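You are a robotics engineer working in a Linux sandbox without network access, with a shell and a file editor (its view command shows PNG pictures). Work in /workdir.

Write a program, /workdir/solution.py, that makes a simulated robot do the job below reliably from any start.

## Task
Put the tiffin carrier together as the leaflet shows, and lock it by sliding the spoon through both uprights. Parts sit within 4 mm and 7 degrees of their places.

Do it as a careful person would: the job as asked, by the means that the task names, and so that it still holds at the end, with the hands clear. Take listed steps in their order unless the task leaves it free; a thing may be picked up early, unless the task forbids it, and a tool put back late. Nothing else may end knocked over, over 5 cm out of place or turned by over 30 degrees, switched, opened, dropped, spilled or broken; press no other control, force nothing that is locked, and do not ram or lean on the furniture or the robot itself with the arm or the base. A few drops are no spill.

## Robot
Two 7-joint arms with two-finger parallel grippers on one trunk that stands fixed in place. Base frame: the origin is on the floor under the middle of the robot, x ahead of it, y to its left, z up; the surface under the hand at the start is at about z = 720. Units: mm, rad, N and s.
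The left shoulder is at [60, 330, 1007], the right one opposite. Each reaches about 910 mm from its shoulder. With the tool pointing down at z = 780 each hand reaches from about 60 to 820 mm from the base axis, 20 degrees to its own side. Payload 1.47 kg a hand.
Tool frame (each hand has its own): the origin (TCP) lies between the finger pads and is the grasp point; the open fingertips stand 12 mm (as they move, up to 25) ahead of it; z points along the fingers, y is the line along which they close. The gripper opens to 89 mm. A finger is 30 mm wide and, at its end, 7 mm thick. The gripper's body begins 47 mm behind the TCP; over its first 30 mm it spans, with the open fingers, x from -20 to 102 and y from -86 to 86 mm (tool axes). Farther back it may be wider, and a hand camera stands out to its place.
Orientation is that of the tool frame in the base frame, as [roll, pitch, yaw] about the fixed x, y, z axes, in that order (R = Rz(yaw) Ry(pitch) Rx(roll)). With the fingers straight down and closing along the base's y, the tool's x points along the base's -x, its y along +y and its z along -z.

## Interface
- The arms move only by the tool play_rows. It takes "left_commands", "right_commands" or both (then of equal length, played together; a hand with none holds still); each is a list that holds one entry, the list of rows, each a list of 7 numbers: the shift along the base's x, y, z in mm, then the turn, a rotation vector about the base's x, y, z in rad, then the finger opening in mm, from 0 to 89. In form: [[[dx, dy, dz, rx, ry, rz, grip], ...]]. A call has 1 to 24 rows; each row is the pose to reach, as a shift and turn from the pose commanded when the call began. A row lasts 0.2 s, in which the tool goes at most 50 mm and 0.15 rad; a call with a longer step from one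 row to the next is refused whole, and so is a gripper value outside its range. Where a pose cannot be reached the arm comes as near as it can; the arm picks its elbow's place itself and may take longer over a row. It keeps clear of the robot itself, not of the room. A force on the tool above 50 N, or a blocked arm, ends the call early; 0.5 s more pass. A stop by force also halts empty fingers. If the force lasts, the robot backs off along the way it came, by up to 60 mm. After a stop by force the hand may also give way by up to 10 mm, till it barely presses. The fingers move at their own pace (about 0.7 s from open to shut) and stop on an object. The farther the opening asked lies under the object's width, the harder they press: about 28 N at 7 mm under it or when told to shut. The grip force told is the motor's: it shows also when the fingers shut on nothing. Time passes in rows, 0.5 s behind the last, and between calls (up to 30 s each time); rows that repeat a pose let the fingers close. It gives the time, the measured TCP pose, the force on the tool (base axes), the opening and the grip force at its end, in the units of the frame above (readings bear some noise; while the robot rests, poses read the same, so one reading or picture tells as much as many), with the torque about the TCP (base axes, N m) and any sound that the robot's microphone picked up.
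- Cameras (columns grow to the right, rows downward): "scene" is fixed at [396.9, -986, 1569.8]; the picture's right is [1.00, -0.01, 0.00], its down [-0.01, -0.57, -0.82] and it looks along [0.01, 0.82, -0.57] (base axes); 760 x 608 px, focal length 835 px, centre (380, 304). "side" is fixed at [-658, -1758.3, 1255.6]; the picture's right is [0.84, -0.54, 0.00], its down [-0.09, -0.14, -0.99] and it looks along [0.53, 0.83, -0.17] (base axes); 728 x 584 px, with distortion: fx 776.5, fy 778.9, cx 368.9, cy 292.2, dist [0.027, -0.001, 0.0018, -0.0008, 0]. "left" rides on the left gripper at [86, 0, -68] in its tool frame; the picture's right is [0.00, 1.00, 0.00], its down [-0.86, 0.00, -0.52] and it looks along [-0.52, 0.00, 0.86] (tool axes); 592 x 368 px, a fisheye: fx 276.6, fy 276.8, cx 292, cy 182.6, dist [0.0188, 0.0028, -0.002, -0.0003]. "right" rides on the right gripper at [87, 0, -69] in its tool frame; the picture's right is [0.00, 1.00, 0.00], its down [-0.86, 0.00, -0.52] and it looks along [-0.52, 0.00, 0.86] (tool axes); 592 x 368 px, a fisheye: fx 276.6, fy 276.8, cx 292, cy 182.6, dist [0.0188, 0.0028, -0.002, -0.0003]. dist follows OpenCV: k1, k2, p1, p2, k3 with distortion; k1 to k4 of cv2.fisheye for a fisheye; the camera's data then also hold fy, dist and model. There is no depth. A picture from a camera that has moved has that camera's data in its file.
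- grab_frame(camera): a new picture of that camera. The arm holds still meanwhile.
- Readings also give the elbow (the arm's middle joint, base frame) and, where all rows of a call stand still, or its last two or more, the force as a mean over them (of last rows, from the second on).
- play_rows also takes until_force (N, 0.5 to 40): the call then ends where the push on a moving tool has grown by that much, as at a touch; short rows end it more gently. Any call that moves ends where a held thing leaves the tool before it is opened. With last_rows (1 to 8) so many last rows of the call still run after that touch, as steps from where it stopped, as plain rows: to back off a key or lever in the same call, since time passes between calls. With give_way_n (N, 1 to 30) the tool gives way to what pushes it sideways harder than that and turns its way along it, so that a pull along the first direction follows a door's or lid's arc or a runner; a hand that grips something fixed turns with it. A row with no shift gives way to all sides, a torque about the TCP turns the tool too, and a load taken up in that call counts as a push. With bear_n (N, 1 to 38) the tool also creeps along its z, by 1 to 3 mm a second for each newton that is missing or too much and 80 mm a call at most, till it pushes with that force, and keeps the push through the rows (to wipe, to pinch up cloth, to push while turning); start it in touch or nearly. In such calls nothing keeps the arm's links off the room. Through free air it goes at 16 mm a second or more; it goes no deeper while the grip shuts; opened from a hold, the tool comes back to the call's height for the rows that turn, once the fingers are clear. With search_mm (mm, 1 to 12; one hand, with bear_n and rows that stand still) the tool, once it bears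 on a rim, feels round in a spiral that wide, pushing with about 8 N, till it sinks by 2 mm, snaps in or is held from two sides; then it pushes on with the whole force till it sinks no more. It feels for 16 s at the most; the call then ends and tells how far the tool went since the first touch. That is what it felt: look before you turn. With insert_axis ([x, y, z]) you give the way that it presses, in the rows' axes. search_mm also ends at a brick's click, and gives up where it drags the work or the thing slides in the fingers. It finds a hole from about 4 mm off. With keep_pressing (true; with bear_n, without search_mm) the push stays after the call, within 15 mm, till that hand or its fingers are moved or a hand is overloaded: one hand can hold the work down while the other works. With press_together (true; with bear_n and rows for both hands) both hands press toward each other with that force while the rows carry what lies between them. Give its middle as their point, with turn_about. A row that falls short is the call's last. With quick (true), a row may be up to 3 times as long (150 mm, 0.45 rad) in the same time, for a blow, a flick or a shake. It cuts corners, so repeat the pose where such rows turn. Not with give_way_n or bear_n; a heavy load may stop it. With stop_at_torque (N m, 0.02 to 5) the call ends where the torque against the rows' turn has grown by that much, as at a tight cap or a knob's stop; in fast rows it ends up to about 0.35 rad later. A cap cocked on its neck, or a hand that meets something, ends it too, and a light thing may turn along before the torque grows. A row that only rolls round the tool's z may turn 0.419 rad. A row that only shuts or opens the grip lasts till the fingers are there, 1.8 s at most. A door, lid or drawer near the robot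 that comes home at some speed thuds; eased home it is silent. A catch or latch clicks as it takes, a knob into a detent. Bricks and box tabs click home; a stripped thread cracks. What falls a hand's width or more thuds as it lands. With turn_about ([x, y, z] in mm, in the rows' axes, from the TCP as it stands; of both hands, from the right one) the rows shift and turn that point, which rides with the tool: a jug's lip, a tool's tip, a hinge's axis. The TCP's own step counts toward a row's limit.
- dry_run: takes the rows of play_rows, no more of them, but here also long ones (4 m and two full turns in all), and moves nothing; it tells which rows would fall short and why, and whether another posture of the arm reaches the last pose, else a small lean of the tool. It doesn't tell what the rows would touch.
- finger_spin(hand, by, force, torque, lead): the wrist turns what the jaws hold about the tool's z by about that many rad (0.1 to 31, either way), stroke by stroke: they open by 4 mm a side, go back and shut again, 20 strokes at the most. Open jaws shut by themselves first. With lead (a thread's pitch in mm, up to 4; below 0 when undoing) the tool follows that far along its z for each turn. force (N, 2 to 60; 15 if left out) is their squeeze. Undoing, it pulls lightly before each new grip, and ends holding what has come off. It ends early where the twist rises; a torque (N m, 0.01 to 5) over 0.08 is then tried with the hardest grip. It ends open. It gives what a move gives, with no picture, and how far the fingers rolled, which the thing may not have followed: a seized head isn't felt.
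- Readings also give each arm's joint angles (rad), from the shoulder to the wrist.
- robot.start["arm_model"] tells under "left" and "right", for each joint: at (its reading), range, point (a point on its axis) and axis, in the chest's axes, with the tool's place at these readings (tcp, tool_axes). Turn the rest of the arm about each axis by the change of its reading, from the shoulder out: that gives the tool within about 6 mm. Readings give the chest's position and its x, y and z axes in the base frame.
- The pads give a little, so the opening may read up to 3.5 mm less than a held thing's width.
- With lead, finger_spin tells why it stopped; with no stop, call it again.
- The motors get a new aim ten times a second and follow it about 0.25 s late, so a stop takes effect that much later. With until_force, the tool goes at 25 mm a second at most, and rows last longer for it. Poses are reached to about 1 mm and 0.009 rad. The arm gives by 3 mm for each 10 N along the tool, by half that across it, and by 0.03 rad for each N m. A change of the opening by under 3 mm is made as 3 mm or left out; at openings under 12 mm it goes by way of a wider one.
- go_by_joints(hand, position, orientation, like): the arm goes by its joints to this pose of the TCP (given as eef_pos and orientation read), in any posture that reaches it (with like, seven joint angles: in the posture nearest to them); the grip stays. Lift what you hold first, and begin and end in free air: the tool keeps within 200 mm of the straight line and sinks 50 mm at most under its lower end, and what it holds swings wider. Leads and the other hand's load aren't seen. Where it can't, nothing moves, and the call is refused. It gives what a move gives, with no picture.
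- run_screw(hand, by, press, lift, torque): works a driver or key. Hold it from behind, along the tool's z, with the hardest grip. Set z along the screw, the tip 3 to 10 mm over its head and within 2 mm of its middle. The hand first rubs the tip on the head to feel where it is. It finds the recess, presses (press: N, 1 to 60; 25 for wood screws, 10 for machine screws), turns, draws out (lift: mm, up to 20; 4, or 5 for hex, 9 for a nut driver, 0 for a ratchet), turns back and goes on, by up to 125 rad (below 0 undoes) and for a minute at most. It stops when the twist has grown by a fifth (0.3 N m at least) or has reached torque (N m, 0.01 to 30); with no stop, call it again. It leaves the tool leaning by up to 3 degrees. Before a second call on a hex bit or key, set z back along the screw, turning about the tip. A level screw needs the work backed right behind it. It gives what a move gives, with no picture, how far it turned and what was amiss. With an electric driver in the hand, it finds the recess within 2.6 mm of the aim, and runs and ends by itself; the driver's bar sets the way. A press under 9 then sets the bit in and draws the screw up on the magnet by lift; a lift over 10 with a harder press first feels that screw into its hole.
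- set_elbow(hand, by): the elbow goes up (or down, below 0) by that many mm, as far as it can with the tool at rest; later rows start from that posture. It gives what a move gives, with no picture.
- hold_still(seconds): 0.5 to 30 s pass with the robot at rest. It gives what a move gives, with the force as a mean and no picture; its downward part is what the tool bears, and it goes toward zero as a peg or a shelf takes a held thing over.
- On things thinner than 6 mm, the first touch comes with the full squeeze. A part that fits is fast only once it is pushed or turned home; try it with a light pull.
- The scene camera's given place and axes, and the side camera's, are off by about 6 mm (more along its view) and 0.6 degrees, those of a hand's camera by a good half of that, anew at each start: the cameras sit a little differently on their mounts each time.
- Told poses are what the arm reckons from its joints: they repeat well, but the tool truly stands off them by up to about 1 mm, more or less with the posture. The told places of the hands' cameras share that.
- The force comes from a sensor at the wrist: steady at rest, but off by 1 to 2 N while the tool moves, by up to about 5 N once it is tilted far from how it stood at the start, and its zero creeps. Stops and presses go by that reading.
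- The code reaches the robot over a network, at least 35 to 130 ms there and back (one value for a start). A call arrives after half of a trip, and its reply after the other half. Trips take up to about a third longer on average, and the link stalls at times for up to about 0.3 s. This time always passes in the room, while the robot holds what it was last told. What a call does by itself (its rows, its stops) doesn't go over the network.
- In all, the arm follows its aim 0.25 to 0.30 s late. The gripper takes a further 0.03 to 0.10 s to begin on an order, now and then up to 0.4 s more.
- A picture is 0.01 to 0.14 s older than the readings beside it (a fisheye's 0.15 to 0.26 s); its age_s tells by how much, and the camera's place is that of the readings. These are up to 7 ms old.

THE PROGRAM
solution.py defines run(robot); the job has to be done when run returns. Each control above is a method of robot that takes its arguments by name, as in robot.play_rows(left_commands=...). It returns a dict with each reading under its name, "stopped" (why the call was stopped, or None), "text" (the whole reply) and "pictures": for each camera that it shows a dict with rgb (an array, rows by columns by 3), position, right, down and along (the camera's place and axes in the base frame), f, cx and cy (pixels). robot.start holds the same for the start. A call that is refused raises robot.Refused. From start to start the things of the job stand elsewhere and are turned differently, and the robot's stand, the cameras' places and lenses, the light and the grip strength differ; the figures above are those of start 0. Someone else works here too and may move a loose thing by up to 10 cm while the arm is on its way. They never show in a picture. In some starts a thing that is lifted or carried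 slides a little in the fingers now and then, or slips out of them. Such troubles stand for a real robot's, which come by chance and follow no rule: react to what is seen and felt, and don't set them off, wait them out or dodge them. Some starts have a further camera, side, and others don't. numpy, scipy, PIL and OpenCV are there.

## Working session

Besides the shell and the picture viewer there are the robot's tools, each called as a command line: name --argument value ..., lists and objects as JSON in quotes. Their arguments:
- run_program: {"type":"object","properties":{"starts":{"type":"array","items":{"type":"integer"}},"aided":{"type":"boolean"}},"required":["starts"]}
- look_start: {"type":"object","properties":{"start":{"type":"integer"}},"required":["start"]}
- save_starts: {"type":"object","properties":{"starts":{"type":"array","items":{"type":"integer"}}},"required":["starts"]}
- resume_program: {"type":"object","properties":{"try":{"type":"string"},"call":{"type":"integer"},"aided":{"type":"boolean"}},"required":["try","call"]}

Start 0 reads:
time: 0.0
left_eef_pos: [449.6, 288.6, 1021.2]
left_orientation: [-3.142, 0.0, -3.141]
left_wrist_force: [0.0, 0.0, 0.0]
left_torque: [0.0, 0.0, 0.0]
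left_grip_width: 88.9
left_grasp_force: 0.1
left_joint angles: [0.909, -0.391, -0.688, 2.176, -0.255, 1.283, -2.81]
left_elbow: [40.8, 409.0, 1293.0]
right_eef_pos: [456.5, -72.2, 1045.0]
right_orientation: [-3.14, -0.002, 3.14]
right_wrist_force: [0.0, 0.0, 0.0]
right_torque: [0.0, 0.0, 0.0]
right_grip_width: 88.9
right_grasp_force: 0.0
right_joint angles: [0.506, -0.021, 0.07, 1.84, 0.002, 1.325, -2.566]
right_elbow: [98.9, -304.2, 1301.0]
chest position: [-0.2, 0.1, 1007.1]
chest axes: [[1.0, -0.0002, 0.0], [0.0002, 1.0, 0.0], [0.0, 0.0, 1.0]]
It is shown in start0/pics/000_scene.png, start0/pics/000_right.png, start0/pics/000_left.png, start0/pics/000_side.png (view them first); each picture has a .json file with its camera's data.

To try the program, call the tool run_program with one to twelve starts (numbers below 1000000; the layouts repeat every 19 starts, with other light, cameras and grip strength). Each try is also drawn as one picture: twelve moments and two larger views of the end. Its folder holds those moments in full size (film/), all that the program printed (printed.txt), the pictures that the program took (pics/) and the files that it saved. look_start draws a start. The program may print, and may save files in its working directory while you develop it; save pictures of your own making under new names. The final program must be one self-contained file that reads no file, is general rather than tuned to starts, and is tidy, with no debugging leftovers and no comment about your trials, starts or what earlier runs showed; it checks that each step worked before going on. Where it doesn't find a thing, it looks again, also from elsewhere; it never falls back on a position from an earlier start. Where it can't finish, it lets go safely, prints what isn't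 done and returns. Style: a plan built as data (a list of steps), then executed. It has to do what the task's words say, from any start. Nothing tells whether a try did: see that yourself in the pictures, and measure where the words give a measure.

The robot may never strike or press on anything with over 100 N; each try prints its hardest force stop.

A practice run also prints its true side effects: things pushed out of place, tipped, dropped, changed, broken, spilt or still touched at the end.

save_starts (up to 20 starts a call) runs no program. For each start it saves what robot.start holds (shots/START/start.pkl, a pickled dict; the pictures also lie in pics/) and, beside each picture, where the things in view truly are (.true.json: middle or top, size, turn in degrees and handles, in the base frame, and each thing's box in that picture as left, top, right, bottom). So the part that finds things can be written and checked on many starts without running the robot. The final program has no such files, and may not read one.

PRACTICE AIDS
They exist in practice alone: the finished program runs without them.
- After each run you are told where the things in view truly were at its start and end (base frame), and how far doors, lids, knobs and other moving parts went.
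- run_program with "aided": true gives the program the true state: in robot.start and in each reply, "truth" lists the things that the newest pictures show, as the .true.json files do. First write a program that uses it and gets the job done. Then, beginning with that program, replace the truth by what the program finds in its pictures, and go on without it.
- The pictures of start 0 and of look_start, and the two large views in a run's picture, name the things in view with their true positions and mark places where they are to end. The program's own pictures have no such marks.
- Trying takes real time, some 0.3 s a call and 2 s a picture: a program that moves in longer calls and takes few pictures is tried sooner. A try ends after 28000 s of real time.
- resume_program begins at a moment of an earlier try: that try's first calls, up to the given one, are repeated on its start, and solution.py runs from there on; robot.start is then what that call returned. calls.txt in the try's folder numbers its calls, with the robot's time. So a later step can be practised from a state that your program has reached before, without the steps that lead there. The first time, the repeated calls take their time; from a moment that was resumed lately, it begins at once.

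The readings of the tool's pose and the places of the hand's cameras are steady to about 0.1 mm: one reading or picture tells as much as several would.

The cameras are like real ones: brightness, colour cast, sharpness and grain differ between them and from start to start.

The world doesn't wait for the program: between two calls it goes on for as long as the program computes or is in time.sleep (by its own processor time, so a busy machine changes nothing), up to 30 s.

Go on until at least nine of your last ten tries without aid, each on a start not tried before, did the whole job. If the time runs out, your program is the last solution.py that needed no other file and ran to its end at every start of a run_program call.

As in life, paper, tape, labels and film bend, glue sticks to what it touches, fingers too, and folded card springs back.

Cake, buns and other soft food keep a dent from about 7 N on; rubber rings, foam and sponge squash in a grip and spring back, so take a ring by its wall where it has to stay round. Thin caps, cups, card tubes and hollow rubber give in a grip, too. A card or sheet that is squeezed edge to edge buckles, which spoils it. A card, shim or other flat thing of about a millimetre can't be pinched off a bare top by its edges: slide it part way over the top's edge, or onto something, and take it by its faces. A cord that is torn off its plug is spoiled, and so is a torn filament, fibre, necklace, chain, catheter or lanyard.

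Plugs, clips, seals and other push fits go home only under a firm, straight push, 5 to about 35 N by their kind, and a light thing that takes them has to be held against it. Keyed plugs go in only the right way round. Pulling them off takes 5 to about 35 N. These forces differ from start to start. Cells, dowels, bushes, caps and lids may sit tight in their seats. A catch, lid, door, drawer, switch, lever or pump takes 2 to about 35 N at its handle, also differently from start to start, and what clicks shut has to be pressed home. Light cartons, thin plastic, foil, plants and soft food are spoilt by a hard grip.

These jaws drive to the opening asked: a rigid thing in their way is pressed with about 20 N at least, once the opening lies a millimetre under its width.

```bash
cd /workdir; ls -laR . | head -60; for f in start0/pics/*.json; do echo $f; cat $f; echo; done
```

```text
.:
total 16
drwxr-xr-x  4 agent agent 4096 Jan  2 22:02 .
drwxr-xr-x 22 root  root  4096 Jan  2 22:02 ..
drwxr-xr-x  2 agent agent 4096 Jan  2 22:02 pics
drwxr-xr-x  3 agent agent 4096 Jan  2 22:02 start0

./pics:
total 8
drwxr-xr-x 2 agent agent 4096 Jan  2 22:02 .
drwxr-xr-x 4 agent agent 4096 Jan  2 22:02 ..

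./start0:
total 12
drwxr-xr-x 3 agent agent 4096 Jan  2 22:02 .
drwxr-xr-x 4 agent agent 4096 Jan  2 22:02 ..
drwxr-xr-x 2 agent agent 4096 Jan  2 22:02 pics

./start0/pics:
total 1608
drwxr-xr-x 2 agent agent   4096 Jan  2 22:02 .
drwxr-xr-x 3 agent agent   4096 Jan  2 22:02 ..
-rw-r--r-- 1 agent agent    269 Jan  1  1970 000_left.json
-rw-r--r-- 1 agent agent 263211 Jan  1  1970 000_left.png
-rw-r--r-- 1 agent agent    271 Jan  1  1970 000_right.json
-rw-r--r-- 1 agent agent 295521 Jan  1  1970 000_right.png
-rw-r--r-- 1 agent agent    193 Jan  1  1970 000_scene.json
-rw-r--r-- 1 agent agent 568140 Jan  1  1970 000_scene.png
-rw-r--r-- 1 agent agent    276 Jan  1  1970 000_side.json
-rw-r--r-- 1 agent agent 487070 Jan  1  1970 000_side.png
start0/pics/000_left.json
{"position": [365.5, 288.0, 1088.2], "right": [-0.0005, 1.0, 0.0005], "down": [0.8553, 0.0002, 0.5182], "along": [0.5182, 0.0007, -0.8553], "f": 276.6, "cx": 292.0, "cy": 182.6, "fy": 276.8, "dist": [0.0188, 0.0028, -0.002, -0.0003], "model": "fisheye", "age_s": 0.187}
start0/pics/000_right.json
{"position": [370.5, -72.6, 1112.8], "right": [0.0005, 1.0, -0.0006], "down": [0.8563, -0.0001, 0.5165], "along": [0.5165, -0.0008, -0.8563], "f": 276.6, "cx": 292.0, "cy": 182.6, "fy": 276.8, "dist": [0.0188, 0.0028, -0.002, -0.0003], "model": "fisheye", "age_s": 0.166}
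start0/pics/000_scene.json
{"position": [396.9, -986.0, 1569.8], "right": [1.0, -0.0097, 0.0], "down": [-0.0056, -0.5728, -0.8197], "along": [0.008, 0.8197, -0.5728], "f": 835.2, "cx": 380.0, "cy": 304.0, "age_s": 0.089}
start0/pics/000_side.json
{"position": [-658.0, -1758.3, 1255.6], "right": [0.8435, -0.5372, 0.0], "down": [-0.0914, -0.1434, -0.9854], "along": [0.5294, 0.8312, -0.1701], "f": 776.5, "cx": 368.9, "cy": 292.2, "fy": 778.9, "dist": [0.027, -0.001, 0.0018, -0.0008, 0], "model": "radial", "age_s": 0.064}
```

View /workdir/start0/pics/000_scene.png

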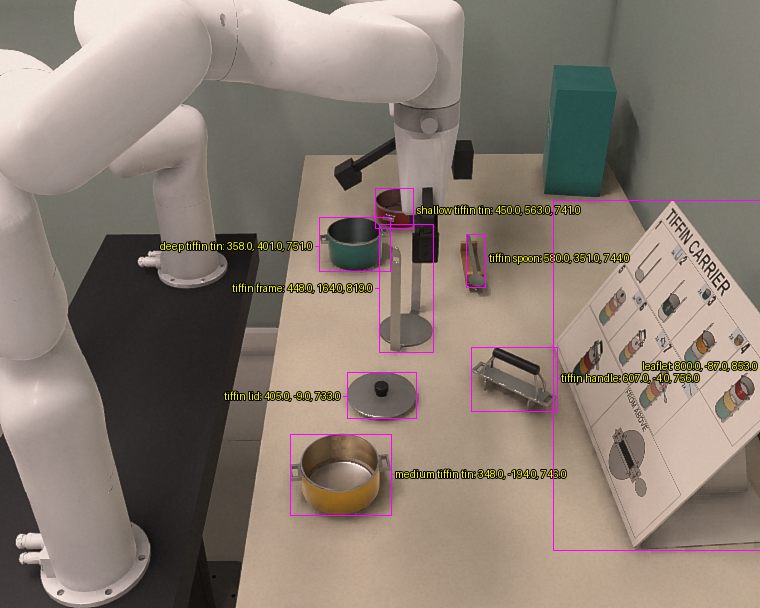

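View /workdir/start0/pics/000_right.png

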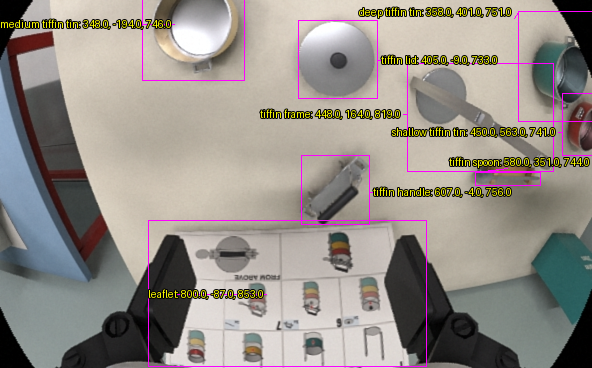

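View /workdir/start0/pics/000_left.png

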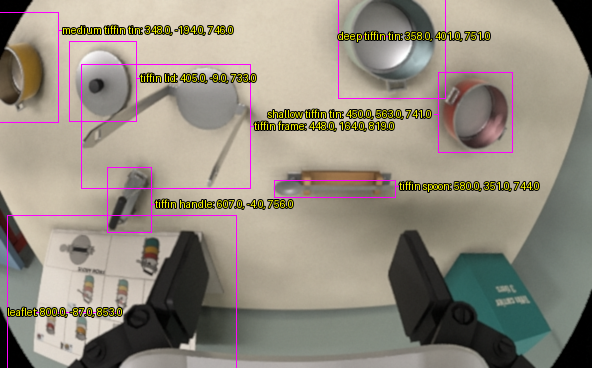

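View /workdir/start0/pics/000_side.png

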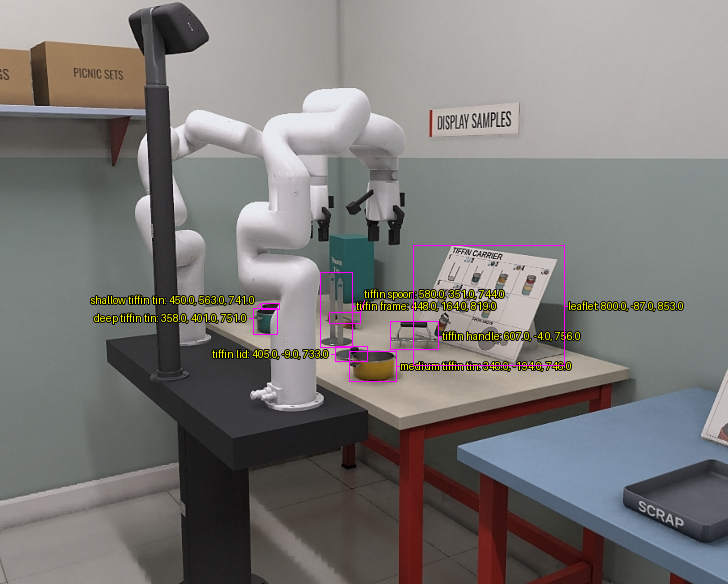

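save_starts --starts '[0,1,2,3,4,5,6,7,8,9,10,11,12,13,14,15,16,17,18]'

```text
shots/0: start.pkl, pics/000_scene.true.json, pics/000_right.true.json, pics/000_left.true.json, pics/000_side.true.json
shots/1: start.pkl, pics/000_scene.true.json, pics/000_right.true.json, pics/000_left.true.json, pics/000_side.true.json
shots/2: start.pkl, pics/000_scene.true.json, pics/000_right.true.json, pics/000_left.true.json, pics/000_side.true.json
shots/3: start.pkl, pics/000_scene.true.json, pics/000_right.true.json, pics/000_left.true.json, pics/000_side.true.json
shots/4: start.pkl, pics/000_scene.true.json, pics/000_right.true.json, pics/000_left.true.json, pics/000_side.true.json
shots/5: start.pkl, pics/000_scene.true.json, pics/000_right.true.json, pics/000_left.true.json, pics/000_side.true.json
shots/6: start.pkl, pics/000_scene.true.json, pics/000_right.true.json, pics/000_left.true.json, pics/000_side.true.json
shots/7: start.pkl, pics/000_scene.true.json, pics/000_right.true.json, pics/000_left.true.json, pics/000_side.true.json
shots/8: start.pkl, pics/000_scene.true.json, pics/000_right.true.json, pics/000_left.true.json, pics/000_side.true.json
shots/9: start.pkl, pics/000_scene.true.json, pics/000_right.true.json, pics/000_left.true.json, pics/000_side.true.json
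shots/10: start.pkl, pics/000_scene.true.json, pics/000_right.true.json, pics/000_left.true.json, pics/000_side.true.json
shots/11: start.pkl, pics/000_scene.true.json, pics/000_right.true.json, pics/000_left.true.json, pics/000_side.true.json
shots/12: start.pkl, pics/000_scene.true.json, pics/000_right.true.json, pics/000_left.true.json, pics/000_side.true.json
shots/13: start.pkl, pics/000_scene.true.json, pics/000_right.true.json, pics/000_left.true.json, pics/000_side.true.json
shots/14: start.pkl, pics/000_scene.true.json, pics/000_right.true.json, pics/000_left.true.json, pics/000_side.true.json
shots/15: start.pkl, pics/000_scene.true.json, pics/000_right.true.json, pics/000_left.true.json, pics/000_side.true.json
shots/16: start.pkl, pics/000_scene.true.json, pics/000_right.true.json, pics/000_left.true.json, pics/000_side.true.json
shots/17: start.pkl, pics/000_scene.true.json, pics/000_right.true.json, pics/000_left.true.json, pics/000_side.true.json
shots/18: start.pkl, pics/000_scene.true.json, pics/000_right.true.json, pics/000_left.true.json, pics/000_side.true.json
```

```bash
cd /workdir; ls shots/0 shots/0/pics; cat shots/0/pics/000_scene.true.json; echo; python3 -c "
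import pickle
d=pickle.load(open('shots/0/start.pkl','rb'))
for k,v in d.items():
    if k=='pictures':
        for c,p in v.items(): print(c,{a:(b if a!='rgb' else b.shape) for a,b in p.items()})
    else: print(k,repr(v))
"; nproc; free -g; python3 -c "import cv2,scipy,numpy,sys;print(cv2.__version__,scipy.__version__,numpy.__version__,sys.version)"; pip list 2>/dev/null
```

```text
shots/0:
pics
start.pkl

shots/0/pics:
000_left.json
000_left.png
000_left.true.json
000_right.json
000_right.png
000_right.true.json
000_scene.json
000_scene.png
000_scene.true.json
000_side.json
000_side.png
000_side.true.json
{"time_s": 0.0, "things": [{"name": "tiffin frame", "centre": [448.0, 164.0, 819.0], "size": [122.0, 92.0, 198.0], "yaw": 71.0, "tilt": 0, "foot_top_z": [720.0, 918.0], "box": [379, 224, 433, 352]}, {"name": "deep tiffin tin", "centre": [358.0, 401.0, 751.0], "size": [132.0, 104.0, 62.0], "yaw": 11.0, "tilt": 0, "foot_top_z": [720.0, 782.0], "box": [319, 217, 390, 271]}, {"name": "medium tiffin tin", "centre": [348.0, -194.0, 746.0], "size": [132.0, 104.0, 52.0], "yaw": -172.0, "tilt": 0, "foot_top_z": [720.0, 772.0], "box": [290, 434, 391, 515]}, {"name": "shallow tiffin tin", "centre": [450.0, 563.0, 741.0], "size": [132.0, 104.0, 42.0], "yaw": -113.0, "tilt": 0, "foot_top_z": [720.0, 762.0], "box": [375, 188, 413, 228]}, {"name": "tiffin lid", "centre": [405.0, -9.0, 733.0], "size": [106.0, 106.0, 26.0], "yaw": -60.0, "tilt": 0, "foot_top_z": [720.0, 746.0], "box": [347, 372, 416, 418]}, {"name": "tiffin handle", "centre": [607.0, -4.0, 756.0], "size": [136.0, 40.0, 73.0], "yaw": 141.0, "tilt": 0, "foot_top_z": [720.0, 793.0], "box": [471, 347, 557, 411]}, {"name": "tiffin spoon", "centre": [580.0, 351.0, 744.0], "size": [187.0, 28.0, 6.0], "yaw": -90.0, "tilt":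 0, "foot_top_z": [741.0, 747.0], "box": [466, 234, 485, 287]}, {"name": "leaflet", "centre": [800.0, -87.0, 853.0], "size": [420.0, 193.0, 265.0], "yaw": -87.0, "tilt": 0, "foot_top_z": [720.0, 985.0], "box": [553, 200, 760, 550]}]}
stopped None
text 'time: 0.0\nleft_eef_pos: [449.6, 288.6, 1021.2]\nleft_orientation: [-3.142, 0.0, -3.141]\nleft_wrist_force: [0.0, 0.0, 0.0]\nleft_torque: [0.0, 0.0, 0.0]\nleft_grip_width: 88.9\nleft_grasp_force: 0.1\nleft_joint angles: [0.909, -0.391, -0.688, 2.176, -0.255, 1.283, -2.81]\nleft_elbow: [40.8, 409.0, 1293.0]\nright_eef_pos: [456.5, -72.2, 1045.0]\nright_orientation: [-3.14, -0.002, 3.14]\nright_wrist_force: [0.0, 0.0, 0.0]\nright_torque: [0.0, 0.0, 0.0]\nright_grip_width: 88.9\nright_grasp_force: 0.0\nright_joint angles: [0.506, -0.021, 0.07, 1.84, 0.002, 1.325, -2.566]\nright_elbow: [98.9, -304.2, 1301.0]\nchest position: [-0.2, 0.1, 1007.1]\nchest axes: [[1.0, -0.0002, 0.0], [0.0002, 1.0, 0.0], [0.0, 0.0, 1.0]]'
time 0.0
left_eef_pos [449.6, 288.6, 1021.2]
left_orientation [-3.142, 0.0, -3.141]
left_wrist_force [0.0, 0.0, 0.0]
left_torque [0.0, 0.0, 0.0]
left_grip_width 88.9
left_grasp_force 0.1
left_joint angles [0.909, -0.391, -0.688, 2.176, -0.255, 1.283, -2.81]
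left_elbow [40.8, 409.0, 1293.0]
right_eef_pos [456.5, -72.2, 1045.0]
right_orientation [-3.14, -0.002, 3.14]
right_wrist_force [0.0, 0.0, 0.0]
right_torque [0.0, 0.0, 0.0]
right_grip_width 88.9
right_grasp_force 0.0
right_joint angles [0.506, -0.021, 0.07, 1.84, 0.002, 1.325, -2.566]
right_elbow [98.9, -304.2, 1301.0]
chest position [-0.2, 0.1, 1007.1]
chest axes [[1.0, -0.0002, 0.0], [0.0002, 1.0, 0.0], [0.0, 0.0, 1.0]]
scene {'position': array([ 396.9, -986. , 1569.8]), 'right': array([ 1.    , -0.0097,  0.    ]), 'down': array([-0.0056, -0.5728, -0.8197]), 'along': array([ 0.008 ,  0.8197, -0.5728]), 'f': 835.2, 'cx': 380.0, 'cy': 304.0, 'age_s': 0.089, 'rgb': (608, 760, 3)}
right {'position': array([ 370.5,  -72.6, 1112.8]), 'right': array([ 5.e-04,  1.e+00, -6.e-04]), 'down': array([ 8.563e-01, -1.000e-04,  5.165e-01]), 'along': array([ 5.165e-01, -8.000e-04, -8.563e-01]), 'f': 276.6, 'cx': 292.0, 'cy': 182.6, 'fy': 276.8, 'dist': array([ 0.0188,  0.0028, -0.002 , -0.0003]), 'model': 'fisheye', 'age_s': 0.166, 'rgb': (368, 592, 3)}
left {'position': array([ 365.5,  288. , 1088.2]), 'right': array([-5.e-04,  1.e+00,  5.e-04]), 'down': array([8.553e-01, 2.000e-04, 5.182e-01]), 'along': array([ 5.182e-01,  7.000e-04, -8.553e-01]), 'f': 276.6, 'cx': 292.0, 'cy': 182.6, 'fy': 276.8, 'dist': array([ 0.0188,  0.0028, -0.002 , -0.0003]), 'model': 'fisheye', 'age_s': 0.187, 'rgb': (368, 592, 3)}
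side {'position': array([ -658. , -1758.3,  1255.6]), 'right': array([ 0.8435, -0.5372,  0.    ]), 'down': array([-0.0914, -0.1434, -0.9854]), 'along': array([ 0.5294,  0.8312, -0.1701]), 'f': 776.5, 'cx': 368.9, 'cy': 292.2, 'fy': 778.9, 'dist': array([ 0.027 , -0.001 ,  0.0018, -0.0008,  0.    ]), 'model': 'radial', 'age_s': 0.064, 'rgb': (584, 728, 3)}
arm_model {'left': {'at': [0.90844, -0.39113, -0.68836, 2.17608, -0.25534, 1.28264, -2.80911], 'range': [[-3.05433, 3.05433], [-2.02458, 2.05949], [-3.05433, 3.05433], [-0.05236, 3.15905], [-3.05433, 3.05433], [-1.65806, 3.10669], [-3.05433, 3.05433]], 'point': [[60.0, 330.0, 0.0], [60.0, 330.0, 0.0], [-8.7, 418.1, 270.9], [40.7, 409.0, 286.3], [377.6, 313.4, 261.0], [377.6, 313.4, 261.0], [449.5, 288.7, 164.0]], 'axis': [[0.0, 0.0, -1.0], [0.7886, 0.615, 0.0], [0.2344, -0.3006, -0.9245], [0.2479, 0.938, -0.2421], [-0.9064, 0.3128, 0.284], [0.3262, 0.9453, 0.0001], [-0.0003, 0.0, 1.0]], 'slides': [False, False, False, False, False, False, False], 'tcp': [449.5, 288.7, 14.2], 'tool_axes': [[-1.0, -0.0001, -0.0003], [-0.0001, 1.0, 0.0], [0.0003, 0.0, -1.0]]}, 'right': {'at': [0.50545, -0.02059, 0.07034, 1.84028, 0.0014, 1.32383, -2.56546], 'range': [[-3.05433, 3.05433], [-2.02458, 2.05949], [-3.05433, 3.05433], [-0.05236, 3.15905], [-3.05433, 3.05433], [-1.65806, 3.10669], [-3.05433, 3.05433]], 'point': [[60.0, -330.0, 0.0], [60.0, -330.0, 0.0], [54.7, -332.9, 292.9], [98.8, -304.3, 294.0], [393.2, -113.2, 284.7], [393.2, -113.2, 284.7], [456.8, -72.0, 187.5]], 'axis': [[0.0, 0.0, 1.0], [-0.4841, 0.875, 0.0], [-0.018, -0.0099, 0.9998], [-0.5445, 0.8388, -0.0014], [0.8131, 0.5274, -0.2465], [-0.5442, 0.839, -0.0001], [-0.0017, -0.0012, -1.0]], 'slides': [False, False, False, False, False, False, False], 'tcp': [456.5, -72.2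, 37.7], 'tool_axes': [[-1.0, 0.0007, 0.0017], [0.0007, 1.0, -0.0012], [-0.0017, -0.0012, -1.0]]}}
2
               total        used        free      shared  buff/cache   available
Mem:               3           0           3           0           0           3
Swap:              0           0           0
4.12.0 1.16.1 2.3.5 3.13.15 (main, Aug  5 2026, 12:25:43) [GCC 15.3.0]
```

```bash
cd /workdir; python3 -c "
import json,pickle,glob
for s in range(19):
    d=pickle.load(open(f'shots/{s}/start.pkl','rb'))
    T={}
    for f in glob.glob(f'shots/{s}/pics/*.true.json'):
        for t in json.load(open(f))['things']: T[t['name']]=t
    print(s,d['left_eef_pos'],d['right_eef_pos'],d['chest position'],d['pictures']['scene']['position'],d['pictures']['scene']['f'],d['pictures']['left']['f'],d['pictures']['left']['rgb'].shape,list(d['pictures']))
    for n,t in T.items(): print('   ',n,t['centre'],t['size'],t['yaw'],t['tilt'],t['foot_top_z'])
"
python3 -c "
import cv2,numpy as np
ims=[cv2.imread(f'/workdir/shots/{s}/pics/000_scene.png') for s in range(19)]
ims=[cv2.resize(i,(760,608)) for i in ims]+[np.zeros((608,760,3),np.uint8)]
for k in range(5):
    a=ims[4*k:4*k+4]
    cv2.imwrite(f'/tmp/m{k}.png',np.vstack([np.hstack(a[:2]),np.hstack(a[2:])]))
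"
```

```text
0 [449.6, 288.6, 1021.2] [456.5, -72.2, 1045.0] [-0.2, 0.1, 1007.1] [ 396.9 -986.  1569.8] 835.2 276.6 (368, 592, 3) ['scene', 'right', 'left', 'side']
    tiffin frame [448.0, 164.0, 819.0] [122.0, 92.0, 198.0] 71.0 0 [720.0, 918.0]
    deep tiffin tin [358.0, 401.0, 751.0] [132.0, 104.0, 62.0] 11.0 0 [720.0, 782.0]
    medium tiffin tin [348.0, -194.0, 746.0] [132.0, 104.0, 52.0] -172.0 0 [720.0, 772.0]
    shallow tiffin tin [450.0, 563.0, 741.0] [132.0, 104.0, 42.0] -113.0 0 [720.0, 762.0]
    tiffin lid [405.0, -9.0, 733.0] [106.0, 106.0, 26.0] -60.0 0 [720.0, 746.0]
    tiffin handle [607.0, -4.0, 756.0] [136.0, 40.0, 73.0] 141.0 0 [720.0, 793.0]
    tiffin spoon [580.0, 351.0, 744.0] [187.0, 28.0, 6.0] -90.0 0 [741.0, 747.0]
    leaflet [800.0, -87.0, 853.0] [420.0, 193.0, 265.0] -87.0 0 [720.0, 985.0]
1 [424.8, 183.7, 1006.1] [438.2, -150.2, 1036.1] [-0.0, 0.1, 1006.7] [ 806.   631.  1688.1] 662.3 276.6 (368, 592, 3) ['scene', 'right', 'left', 'side']
    tiffin frame [501.0, 103.0, 819.0] [122.0, 92.0, 198.0] 149.0 0 [720.0, 918.0]
    deep tiffin tin [478.0, 272.0, 751.0] [132.0, 104.0, 62.0] 75.0 0 [720.0, 782.0]
    medium tiffin tin [521.0, -256.0, 746.0] [132.0, 104.0, 52.0] 128.0 0 [720.0, 772.0]
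    shallow tiffin tin [479.0, 504.0, 741.0] [132.0, 104.0, 42.0] 176.0 0 [720.0, 762.0]
    tiffin lid [421.0, -49.0, 733.0] [106.0, 106.0, 26.0] 89.0 0 [720.0, 746.0]
    tiffin handle [574.0, -63.0, 756.0] [136.0, 40.0, 73.0] -156.0 0 [720.0, 793.0]
    tiffin spoon [630.0, 251.0, 744.0] [187.0, 28.0, 6.0] -90.0 0 [741.0, 747.0]
    leaflet [805.0, -202.0, 853.0] [420.0, 193.0, 265.0] -85.0 0 [720.0, 985.0]
2 [441.9, 135.5, 1025.3] [416.4, -203.5, 1027.6] [-0.1, -0.0, 1007.1] [-109.9 -405.3 1674.5] 835.2 276.6 (368, 592, 3) ['scene', 'right', 'left', 'side']
    tiffin frame [332.0, 53.0, 819.0] [122.0, 92.0, 198.0] -74.0 0 [720.0, 918.0]
    deep tiffin tin [352.0, 224.0, 751.0] [132.0, 104.0, 62.0] 155.0 0 [720.0, 782.0]
    medium tiffin tin [533.0, -339.0, 746.0] [132.0, 104.0, 52.0] -29.0 0 [720.0, 772.0]
    shallow tiffin tin [354.0, 486.0, 741.0] [132.0, 104.0, 42.0] -124.0 0 [720.0, 762.0]
    tiffin lid [317.0, -100.0, 733.0] [106.0, 106.0, 26.0] -82.0 0 [720.0, 746.0]
    tiffin handle [470.0, 17.0, 756.0] [136.0, 40.0, 73.0] 76.0 0 [720.0, 793.0]
    tiffin spoon [530.0, 201.0, 744.0] [187.0, 28.0, 6.0] -90.0 0 [741.0, 747.0]
    leaflet [760.0, -140.0, 853.0] [420.0, 193.0, 265.0] -93.0 0 [720.0, 985.0]
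3 [389.1, 359.1, 1062.4] [452.1, -98.9, 1044.7] [-0.1, -0.0, 1007.3] [ -28.2   18.5 1491.5] 393.0 276.6 (368, 592, 3) ['scene', 'right', 'left', 'side']
    tiffin frame [338.0, 224.0, 819.0] [122.0, 92.0, 198.0] -27.0 0 [720.0, 918.0]
    deep tiffin tin [344.0, 503.0, 751.0] [132.0, 104.0, 62.0] -82.0 0 [720.0, 782.0]
    medium tiffin tin [481.0, -216.0, 746.0] [132.0, 104.0, 52.0] -122.0 0 [720.0, 772.0]
    shallow tiffin tin [496.0, 627.0, 741.0] [132.0, 104.0, 42.0] -179.0 0 [720.0, 762.0]
    tiffin lid [451.0, 50.0, 733.0] [106.0, 106.0, 26.0] -109.0 0 [720.0, 746.0]
    tiffin handle [668.0, 272.0, 756.0] [136.0, 40.0, 73.0] 36.0 0 [720.0, 793.0]
    tiffin spoon [530.0, 351.0, 744.0] [187.0, 28.0, 6.0] -90.0 0 [741.0, 747.0]
    leaflet [731.0, -70.0, 853.0] [420.0, 193.0, 265.0] -94.0 0 [720.0, 985.0]
4 [473.1, 128.3, 1050.7] [409.0, -277.4, 1069.1] [0.0, 0.1, 1007.1] [ 769.  -888.6 1841.3] 835.2 276.6 (368, 592, 3) ['scene', 'right', 'left', 'side']
    tiffin frame [397.0, 42.0, 819.0] [122.0, 92.0, 198.0] 78.0 0 [720.0, 918.0]
    deep tiffin tin [316.0, 201.0, 751.0] [132.0, 104.0, 62.0] -177.0 0 [720.0, 782.0]
    medium tiffin tin [425.0, -351.0, 746.0] [132.0, 104.0, 52.0] -15.0 0 [720.0, 772.0]
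    shallow tiffin tin [470.0, 402.0, 741.0] [132.0, 104.0, 42.0] 101.0 0 [720.0, 762.0]
    tiffin lid [326.0, -173.0, 733.0] [106.0, 106.0, 26.0] -81.0 0 [720.0, 746.0]
    tiffin handle [492.0, -133.0, 756.0] [136.0, 40.0, 73.0] -42.0 0 [720.0, 793.0]
    tiffin spoon [530.0, 151.0, 744.0] [187.0, 28.0, 6.0] -90.0 0 [741.0, 747.0]
    leaflet [735.0, -270.0, 853.0] [420.0, 193.0, 265.0] -80.0 0 [720.0, 985.0]
5 [398.1, 235.3, 1071.7] [377.2, -109.0, 1075.9] [-0.1, -0.1, 1006.9] [ 216.2 -792.  1216. ] 665.8 276.6 (368, 592, 3) ['scene', 'right', 'left', 'side']
    tiffin frame [348.0, 124.0, 819.0] [122.0, 92.0, 198.0] -128.0 0 [720.0, 918.0]
    deep tiffin tin [290.0, 327.0, 751.0] [132.0, 104.0, 62.0] 85.0 0 [720.0, 782.0]
    medium tiffin tin [374.0, -263.0, 746.0] [132.0, 104.0, 52.0] 125.0 0 [720.0, 772.0]
    shallow tiffin tin [442.0, 461.0, 741.0] [132.0, 104.0, 42.0] -12.0 0 [720.0, 762.0]
    tiffin lid [289.0, -43.0, 733.0] [106.0, 106.0, 26.0] -93.0 0 [720.0, 746.0]
    tiffin handle [535.0, -22.0, 756.0] [136.0, 40.0, 73.0] -1.0 0 [720.0, 793.0]
    tiffin spoon [530.0, 251.0, 744.0] [187.0, 28.0, 6.0] -90.0 0 [741.0, 747.0]
6 [474.5, 323.3, 989.2] [454.8, -88.9, 1024.3] [0.1, -0.1, 1007.1] [ 922.3 -576.7 1512.3] 564.9 276.6 (368, 592, 3) ['scene', 'right', 'left', 'side']
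    tiffin frame [540.0, 225.0, 819.0] [122.0, 92.0, 198.0] -43.0 0 [720.0, 918.0]
    deep tiffin tin [570.0, 419.0, 751.0] [132.0, 104.0, 62.0] 15.0 0 [720.0, 782.0]
    medium tiffin tin [646.0, -301.0, 746.0] [132.0, 104.0, 52.0] -47.0 0 [720.0, 772.0]
    shallow tiffin tin [878.0, 177.0, 741.0] [132.0, 104.0, 42.0] -108.0 0 [720.0, 762.0]
    tiffin lid [506.0, -26.0, 733.0] [106.0, 106.0, 26.0] 84.0 0 [720.0, 746.0]
    tiffin handle [664.0, 61.0, 756.0] [136.0, 40.0, 73.0] -19.0 0 [720.0, 793.0]
    tiffin spoon [730.0, 251.0, 744.0] [187.0, 28.0, 6.0] -90.0 0 [741.0, 747.0]
7 [445.9, 310.0, 1009.5] [449.0, -111.6, 1026.3] [0.1, -0.0, 1006.8] [ 817.7 -476.9 1495.4] 705.2 276.6 (368, 592, 3) ['scene', 'right', 'left', 'side']
    tiffin frame [474.0, 149.0, 819.0] [122.0, 92.0, 198.0] 80.0 0 [720.0, 918.0]
    deep tiffin tin [329.0, 430.0, 751.0] [132.0, 104.0, 62.0] -73.0 0 [720.0, 782.0]
    medium tiffin tin [381.0, -248.0, 746.0] [132.0, 104.0, 52.0] 130.0 0 [720.0, 772.0]
    shallow tiffin tin [557.0, 501.0, 741.0] [132.0, 104.0, 42.0] -93.0 0 [720.0, 762.0]
    tiffin lid [345.0, -50.0, 733.0] [106.0, 106.0, 26.0] -65.0 0 [720.0, 746.0]
    tiffin handle [572.0, -143.0, 756.0] [136.0, 40.0, 73.0] -133.0 0 [720.0, 793.0]
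    tiffin spoon [580.0, 301.0, 744.0] [187.0, 28.0, 6.0] -90.0 0 [741.0, 747.0]
    leaflet [763.0, -27.0, 853.0] [420.0, 193.0, 265.0] -89.0 0 [720.0, 985.0]
8 [411.6, 339.4, 1063.3] [379.1, -97.2, 1077.2] [0.0, -0.2, 1006.8] [ 311.2 -576.8 1439.7] 661.5 276.6 (368, 592, 3) ['scene', 'right', 'left', 'side']
    tiffin frame [282.0, 151.0, 819.0] [122.0, 92.0, 198.0] -178.0 0 [720.0, 918.0]
    deep tiffin tin [274.0, 359.0, 751.0] [132.0, 104.0, 62.0] 74.0 0 [720.0, 782.0]
    medium tiffin tin [333.0, -172.0, 746.0] [132.0, 104.0, 52.0] 148.0 0 [720.0, 772.0]
    shallow tiffin tin [319.0, 579.0, 741.0] [132.0, 104.0, 42.0] 124.0 0 [720.0, 762.0]
    tiffin lid [385.0, -5.0, 733.0] [106.0, 106.0, 26.0] -95.0 0 [720.0, 746.0]
    tiffin handle [540.0, 103.0, 756.0] [136.0, 40.0, 73.0] 97.0 0 [720.0, 793.0]
    tiffin spoon [530.0, 351.0, 744.0] [187.0, 28.0, 6.0] -90.0 0 [741.0, 747.0]
9 [456.8, 75.3, 993.3] [430.7, -315.4, 1046.9] [0.0, -0.1, 1007.0] [ 872.   697.9 1472.5] 635.5 276.6 (368, 592, 3) ['scene', 'right', 'left', 'side']
    tiffin frame [557.0, -148.0, 819.0] [122.0, 92.0, 198.0] -90.0 0 [720.0, 918.0]
    deep tiffin tin [426.0, 137.0, 751.0] [132.0, 104.0, 62.0] -147.0 0 [720.0, 782.0]
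    medium tiffin tin [617.0, -327.0, 746.0] [132.0, 104.0, 52.0] 62.0 0 [720.0, 772.0]
    shallow tiffin tin [616.0, 391.0, 741.0] [132.0, 104.0, 42.0] -154.0 0 [720.0, 762.0]
    tiffin lid [413.0, -38.0, 733.0] [106.0, 106.0, 26.0] -172.0 0 [720.0, 746.0]
    tiffin handle [586.0, -4.0, 756.0] [136.0, 40.0, 73.0] 57.0 0 [720.0, 793.0]
    tiffin spoon [630.0, 201.0, 744.0] [187.0, 28.0, 6.0] -90.0 0 [741.0, 747.0]
10 [398.8, 235.1, 1092.5] [430.7, -169.2, 1004.0] [0.1, 0.1, 1007.0] [ 752.4  570.9 1624.6] 657.3 276.6 (368, 592, 3) ['scene', 'right', 'left', 'side']
    tiffin frame [427.0, 144.0, 819.0] [122.0, 92.0, 198.0] -13.0 0 [720.0, 918.0]
    deep tiffin tin [397.0, 338.0, 751.0] [132.0, 104.0, 62.0] -89.0 0 [720.0, 782.0]
    medium tiffin tin [423.0, -200.0, 746.0] [132.0, 104.0, 52.0] -176.0 0 [720.0, 772.0]
    shallow tiffin tin [533.0, 365.0, 741.0] [132.0, 104.0, 42.0] 101.0 0 [720.0, 762.0]
    tiffin lid [474.0, -50.0, 733.0] [106.0, 106.0, 26.0] 178.0 0 [720.0, 746.0]
    tiffin handle [608.0, -56.0, 756.0] [136.0, 40.0, 73.0] 66.0 0 [720.0, 793.0]
    tiffin spoon [630.0, 251.0, 744.0] [187.0, 28.0, 6.0] -90.0 0 [741.0, 747.0]
    leaflet [811.0, -75.0, 853.0] [420.0, 193.0, 265.0] -81.0 0 [720.0, 985.0]
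11 [412.9, 210.1, 1058.3] [437.7, -150.9, 1033.9] [-0.2, 0.2, 1007.0] [ 596.7 -548.8 1629.4] 623.9 276.6 (368, 592, 3) ['scene', 'right', 'left', 'side']
    tiffin frame [457.0, 68.0, 819.0] [122.0, 92.0, 198.0] 52.0 0 [720.0, 918.0]
    deep tiffin tin [473.0, 238.0, 751.0] [132.0, 104.0, 62.0] -16.0 0 [720.0, 782.0]
    medium tiffin tin [485.0, -312.0, 746.0] [132.0, 104.0, 52.0] -69.0 0 [720.0, 772.0]
    shallow tiffin tin [462.0, 530.0, 741.0] [132.0, 104.0, 42.0] 69.0 0 [720.0, 762.0]
    tiffin lid [447.0, -118.0, 733.0] [106.0, 106.0, 26.0] -134.0 0 [720.0, 746.0]
    tiffin handle [626.0, 26.0, 756.0] [136.0, 40.0, 73.0] 95.0 0 [720.0, 793.0]
    tiffin spoon [630.0, 251.0, 744.0] [187.0, 28.0, 6.0] -90.0 0 [741.0, 747.0]
12 [439.9, 228.0, 1081.9] [444.2, -132.2, 1004.7] [0.2, -0.1, 1006.9] [ 355.1 -759.8 1499.3] 687.6 276.6 (368, 592, 3) ['scene', 'right', 'left', 'side']
    tiffin frame [404.0, 98.0, 819.0] [122.0, 92.0, 198.0] 109.0 0 [720.0, 918.0]
    deep tiffin tin [393.0, 277.0, 751.0] [132.0, 104.0, 62.0] 165.0 0 [720.0, 782.0]
    medium tiffin tin [435.0, -281.0, 746.0] [132.0, 104.0, 52.0] -42.0 0 [720.0, 772.0]
    shallow tiffin tin [440.0, 533.0, 741.0] [132.0, 104.0, 42.0] 52.0 0 [720.0, 762.0]
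    tiffin lid [369.0, -66.0, 733.0] [106.0, 106.0, 26.0] 123.0 0 [720.0, 746.0]
    tiffin handle [630.0, 57.0, 756.0] [136.0, 40.0, 73.0] 139.0 0 [720.0, 793.0]
    tiffin spoon [580.0, 251.0, 744.0] [187.0, 28.0, 6.0] -90.0 0 [741.0, 747.0]
    leaflet [715.0, -271.0, 853.0] [420.0, 193.0, 265.0] -84.0 0 [720.0, 985.0]
13 [569.3, 319.7, 1023.8] [421.4, -190.8, 1071.3] [-0.0, -0.0, 1007.1] [-217.4 -367.6 1439.5] 818.2 276.6 (368, 592, 3) ['scene', 'right', 'left', 'side']
    tiffin frame [492.0, 95.0, 819.0] [122.0, 92.0, 198.0] 65.0 0 [720.0, 918.0]
    deep tiffin tin [393.0, 281.0, 751.0] [132.0, 104.0, 62.0] -3.0 0 [720.0, 782.0]
    medium tiffin tin [330.0, -250.0, 746.0] [132.0, 104.0, 52.0] -80.0 0 [720.0, 772.0]
    shallow tiffin tin [554.0, 495.0, 741.0] [132.0, 104.0, 42.0] -67.0 0 [720.0, 762.0]
    tiffin lid [349.0, -88.0, 733.0] [106.0, 106.0, 26.0] 112.0 0 [720.0, 746.0]
    tiffin handle [551.0, -69.0, 756.0] [136.0, 40.0, 73.0] -116.0 0 [720.0, 793.0]
    tiffin spoon [580.0, 301.0, 744.0] [187.0, 28.0, 6.0] -90.0 0 [741.0, 747.0]
14 [462.1, 267.5, 1024.6] [430.6, -170.0, 1067.9] [-0.1, 0.0, 1006.9] [ 825.8  760.4 1375.4] 664.8 276.6 (368, 592, 3) ['scene', 'right', 'left', 'side']
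    tiffin frame [372.0, 110.0, 819.0] [122.0, 92.0, 198.0] 30.0 0 [720.0, 918.0]
    deep tiffin tin [324.0, 428.0, 751.0] [132.0, 104.0, 62.0] -85.0 0 [720.0, 782.0]
    medium tiffin tin [481.0, -301.0, 746.0] [132.0, 104.0, 52.0] 44.0 0 [720.0, 772.0]
    shallow tiffin tin [607.0, 425.0, 741.0] [132.0, 104.0, 42.0] 179.0 0 [720.0, 762.0]
    tiffin lid [402.0, -74.0, 733.0] [106.0, 106.0, 26.0] -61.0 0 [720.0, 746.0]
    tiffin handle [570.0, 75.0, 756.0] [136.0, 40.0, 73.0] -11.0 0 [720.0, 793.0]
    tiffin spoon [580.0, 251.0, 744.0] [187.0, 28.0, 6.0] -90.0 0 [741.0, 747.0]
15 [447.9, 115.4, 1042.1] [404.9, -224.7, 1080.1] [-0.1, -0.1, 1006.9] [ 746.3 -343.7 1695.8] 602.9 276.6 (368, 592, 3) ['scene', 'right', 'left', 'side']
    tiffin frame [304.0, 20.0, 819.0] [122.0, 92.0, 198.0] 55.0 0 [720.0, 918.0]
    deep tiffin tin [310.0, 226.0, 751.0] [132.0, 104.0, 62.0] -17.0 0 [720.0, 782.0]
    medium tiffin tin [536.0, -300.0, 746.0] [132.0, 104.0, 52.0] 96.0 0 [720.0, 772.0]
    shallow tiffin tin [568.0, 404.0, 741.0] [132.0, 104.0, 42.0] -49.0 0 [720.0, 762.0]
    tiffin lid [357.0, -195.0, 733.0] [106.0, 106.0, 26.0] 8.0 0 [720.0, 746.0]
    tiffin handle [477.0, -42.0, 756.0] [136.0, 40.0, 73.0] -99.0 0 [720.0, 793.0]
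    tiffin spoon [530.0, 201.0, 744.0] [187.0, 28.0, 6.0] -90.0 0 [741.0, 747.0]
    leaflet [741.0, -165.0, 853.0] [420.0, 193.0, 265.0] -83.0 0 [720.0, 985.0]
16 [385.1, 75.1, 1083.1] [399.5, -232.7, 1053.1] [-0.0, -0.2, 1007.0] [ 703.6  612.8 1678.8] 681.5 276.6 (368, 592, 3) ['scene', 'right', 'left', 'side']
    tiffin frame [415.0, 8.0, 819.0] [122.0, 92.0, 198.0] -47.0 0 [720.0, 918.0]
    deep tiffin tin [404.0, 190.0, 751.0] [132.0, 104.0, 62.0] -106.0 0 [720.0, 782.0]
    medium tiffin tin [358.0, -387.0, 746.0] [132.0, 104.0, 52.0] 174.0 0 [720.0, 772.0]
    shallow tiffin tin [386.0, 443.0, 741.0] [132.0, 104.0, 42.0] 73.0 0 [720.0, 762.0]
    tiffin lid [349.0, -157.0, 733.0] [106.0, 106.0, 26.0] 29.0 0 [720.0, 746.0]
    tiffin handle [504.0, -159.0, 756.0] [136.0, 40.0, 73.0] 0.0 0 [720.0, 793.0]
    tiffin spoon [530.0, 201.0, 744.0] [187.0, 28.0, 6.0] -90.0 0 [741.0, 747.0]
    leaflet [708.0, -286.0, 853.0] [420.0, 193.0, 265.0] -85.0 0 [720.0, 985.0]
17 [401.8, 229.7, 1066.1] [437.5, -151.5, 1023.3] [-0.1, 0.1, 1006.8] [   82.7 -1063.   1551.7] 835.2 276.6 (368, 592, 3) ['scene', 'right', 'left', 'side']
    tiffin frame [352.0, 105.0, 819.0] [122.0, 92.0, 198.0] 40.0 0 [720.0, 918.0]
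    deep tiffin tin [312.0, 280.0, 751.0] [132.0, 104.0, 62.0] -37.0 0 [720.0, 782.0]
    medium tiffin tin [302.0, -190.0, 746.0] [132.0, 104.0, 52.0] 168.0 0 [720.0, 772.0]
    shallow tiffin tin [482.0, 478.0, 741.0] [132.0, 104.0, 42.0] -177.0 0 [720.0, 762.0]
    tiffin lid [356.0, -47.0, 733.0] [106.0, 106.0, 26.0] -93.0 0 [720.0, 746.0]
    tiffin handle [496.0, 68.0, 756.0] [136.0, 40.0, 73.0] -66.0 0 [720.0, 793.0]
    tiffin spoon [530.0, 301.0, 744.0] [187.0, 28.0, 6.0] -90.0 0 [741.0, 747.0]
    leaflet [706.0, -199.0, 853.0] [420.0, 193.0, 265.0] -88.0 0 [720.0, 985.0]
18 [370.1, 128.7, 1079.2] [410.7, -213.3, 1050.9] [-0.1, 0.1, 1007.0] [ 180.7  694.4 1598.8] 641.1 276.6 (368, 592, 3) ['scene', 'right', 'left', 'side']
    tiffin frame [486.0, 43.0, 819.0] [122.0, 92.0, 198.0] -8.0 0 [720.0, 918.0]
    deep tiffin tin [451.0, 249.0, 751.0] [132.0, 104.0, 62.0] 116.0 0 [720.0, 782.0]
    medium tiffin tin [460.0, -373.0, 746.0] [132.0, 104.0, 52.0] -7.0 0 [720.0, 772.0]
    shallow tiffin tin [502.0, 448.0, 741.0] [132.0, 104.0, 42.0] -44.0 0 [720.0, 762.0]
    tiffin lid [338.0, -128.0, 733.0] [106.0, 106.0, 26.0] -128.0 0 [720.0, 746.0]
    tiffin handle [488.0, -146.0, 756.0] [136.0, 40.0, 73.0] -129.0 0 [720.0, 793.0]
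    tiffin spoon [580.0, 251.0, 744.0] [187.0, 28.0, 6.0] -90.0 0 [741.0, 747.0]
```

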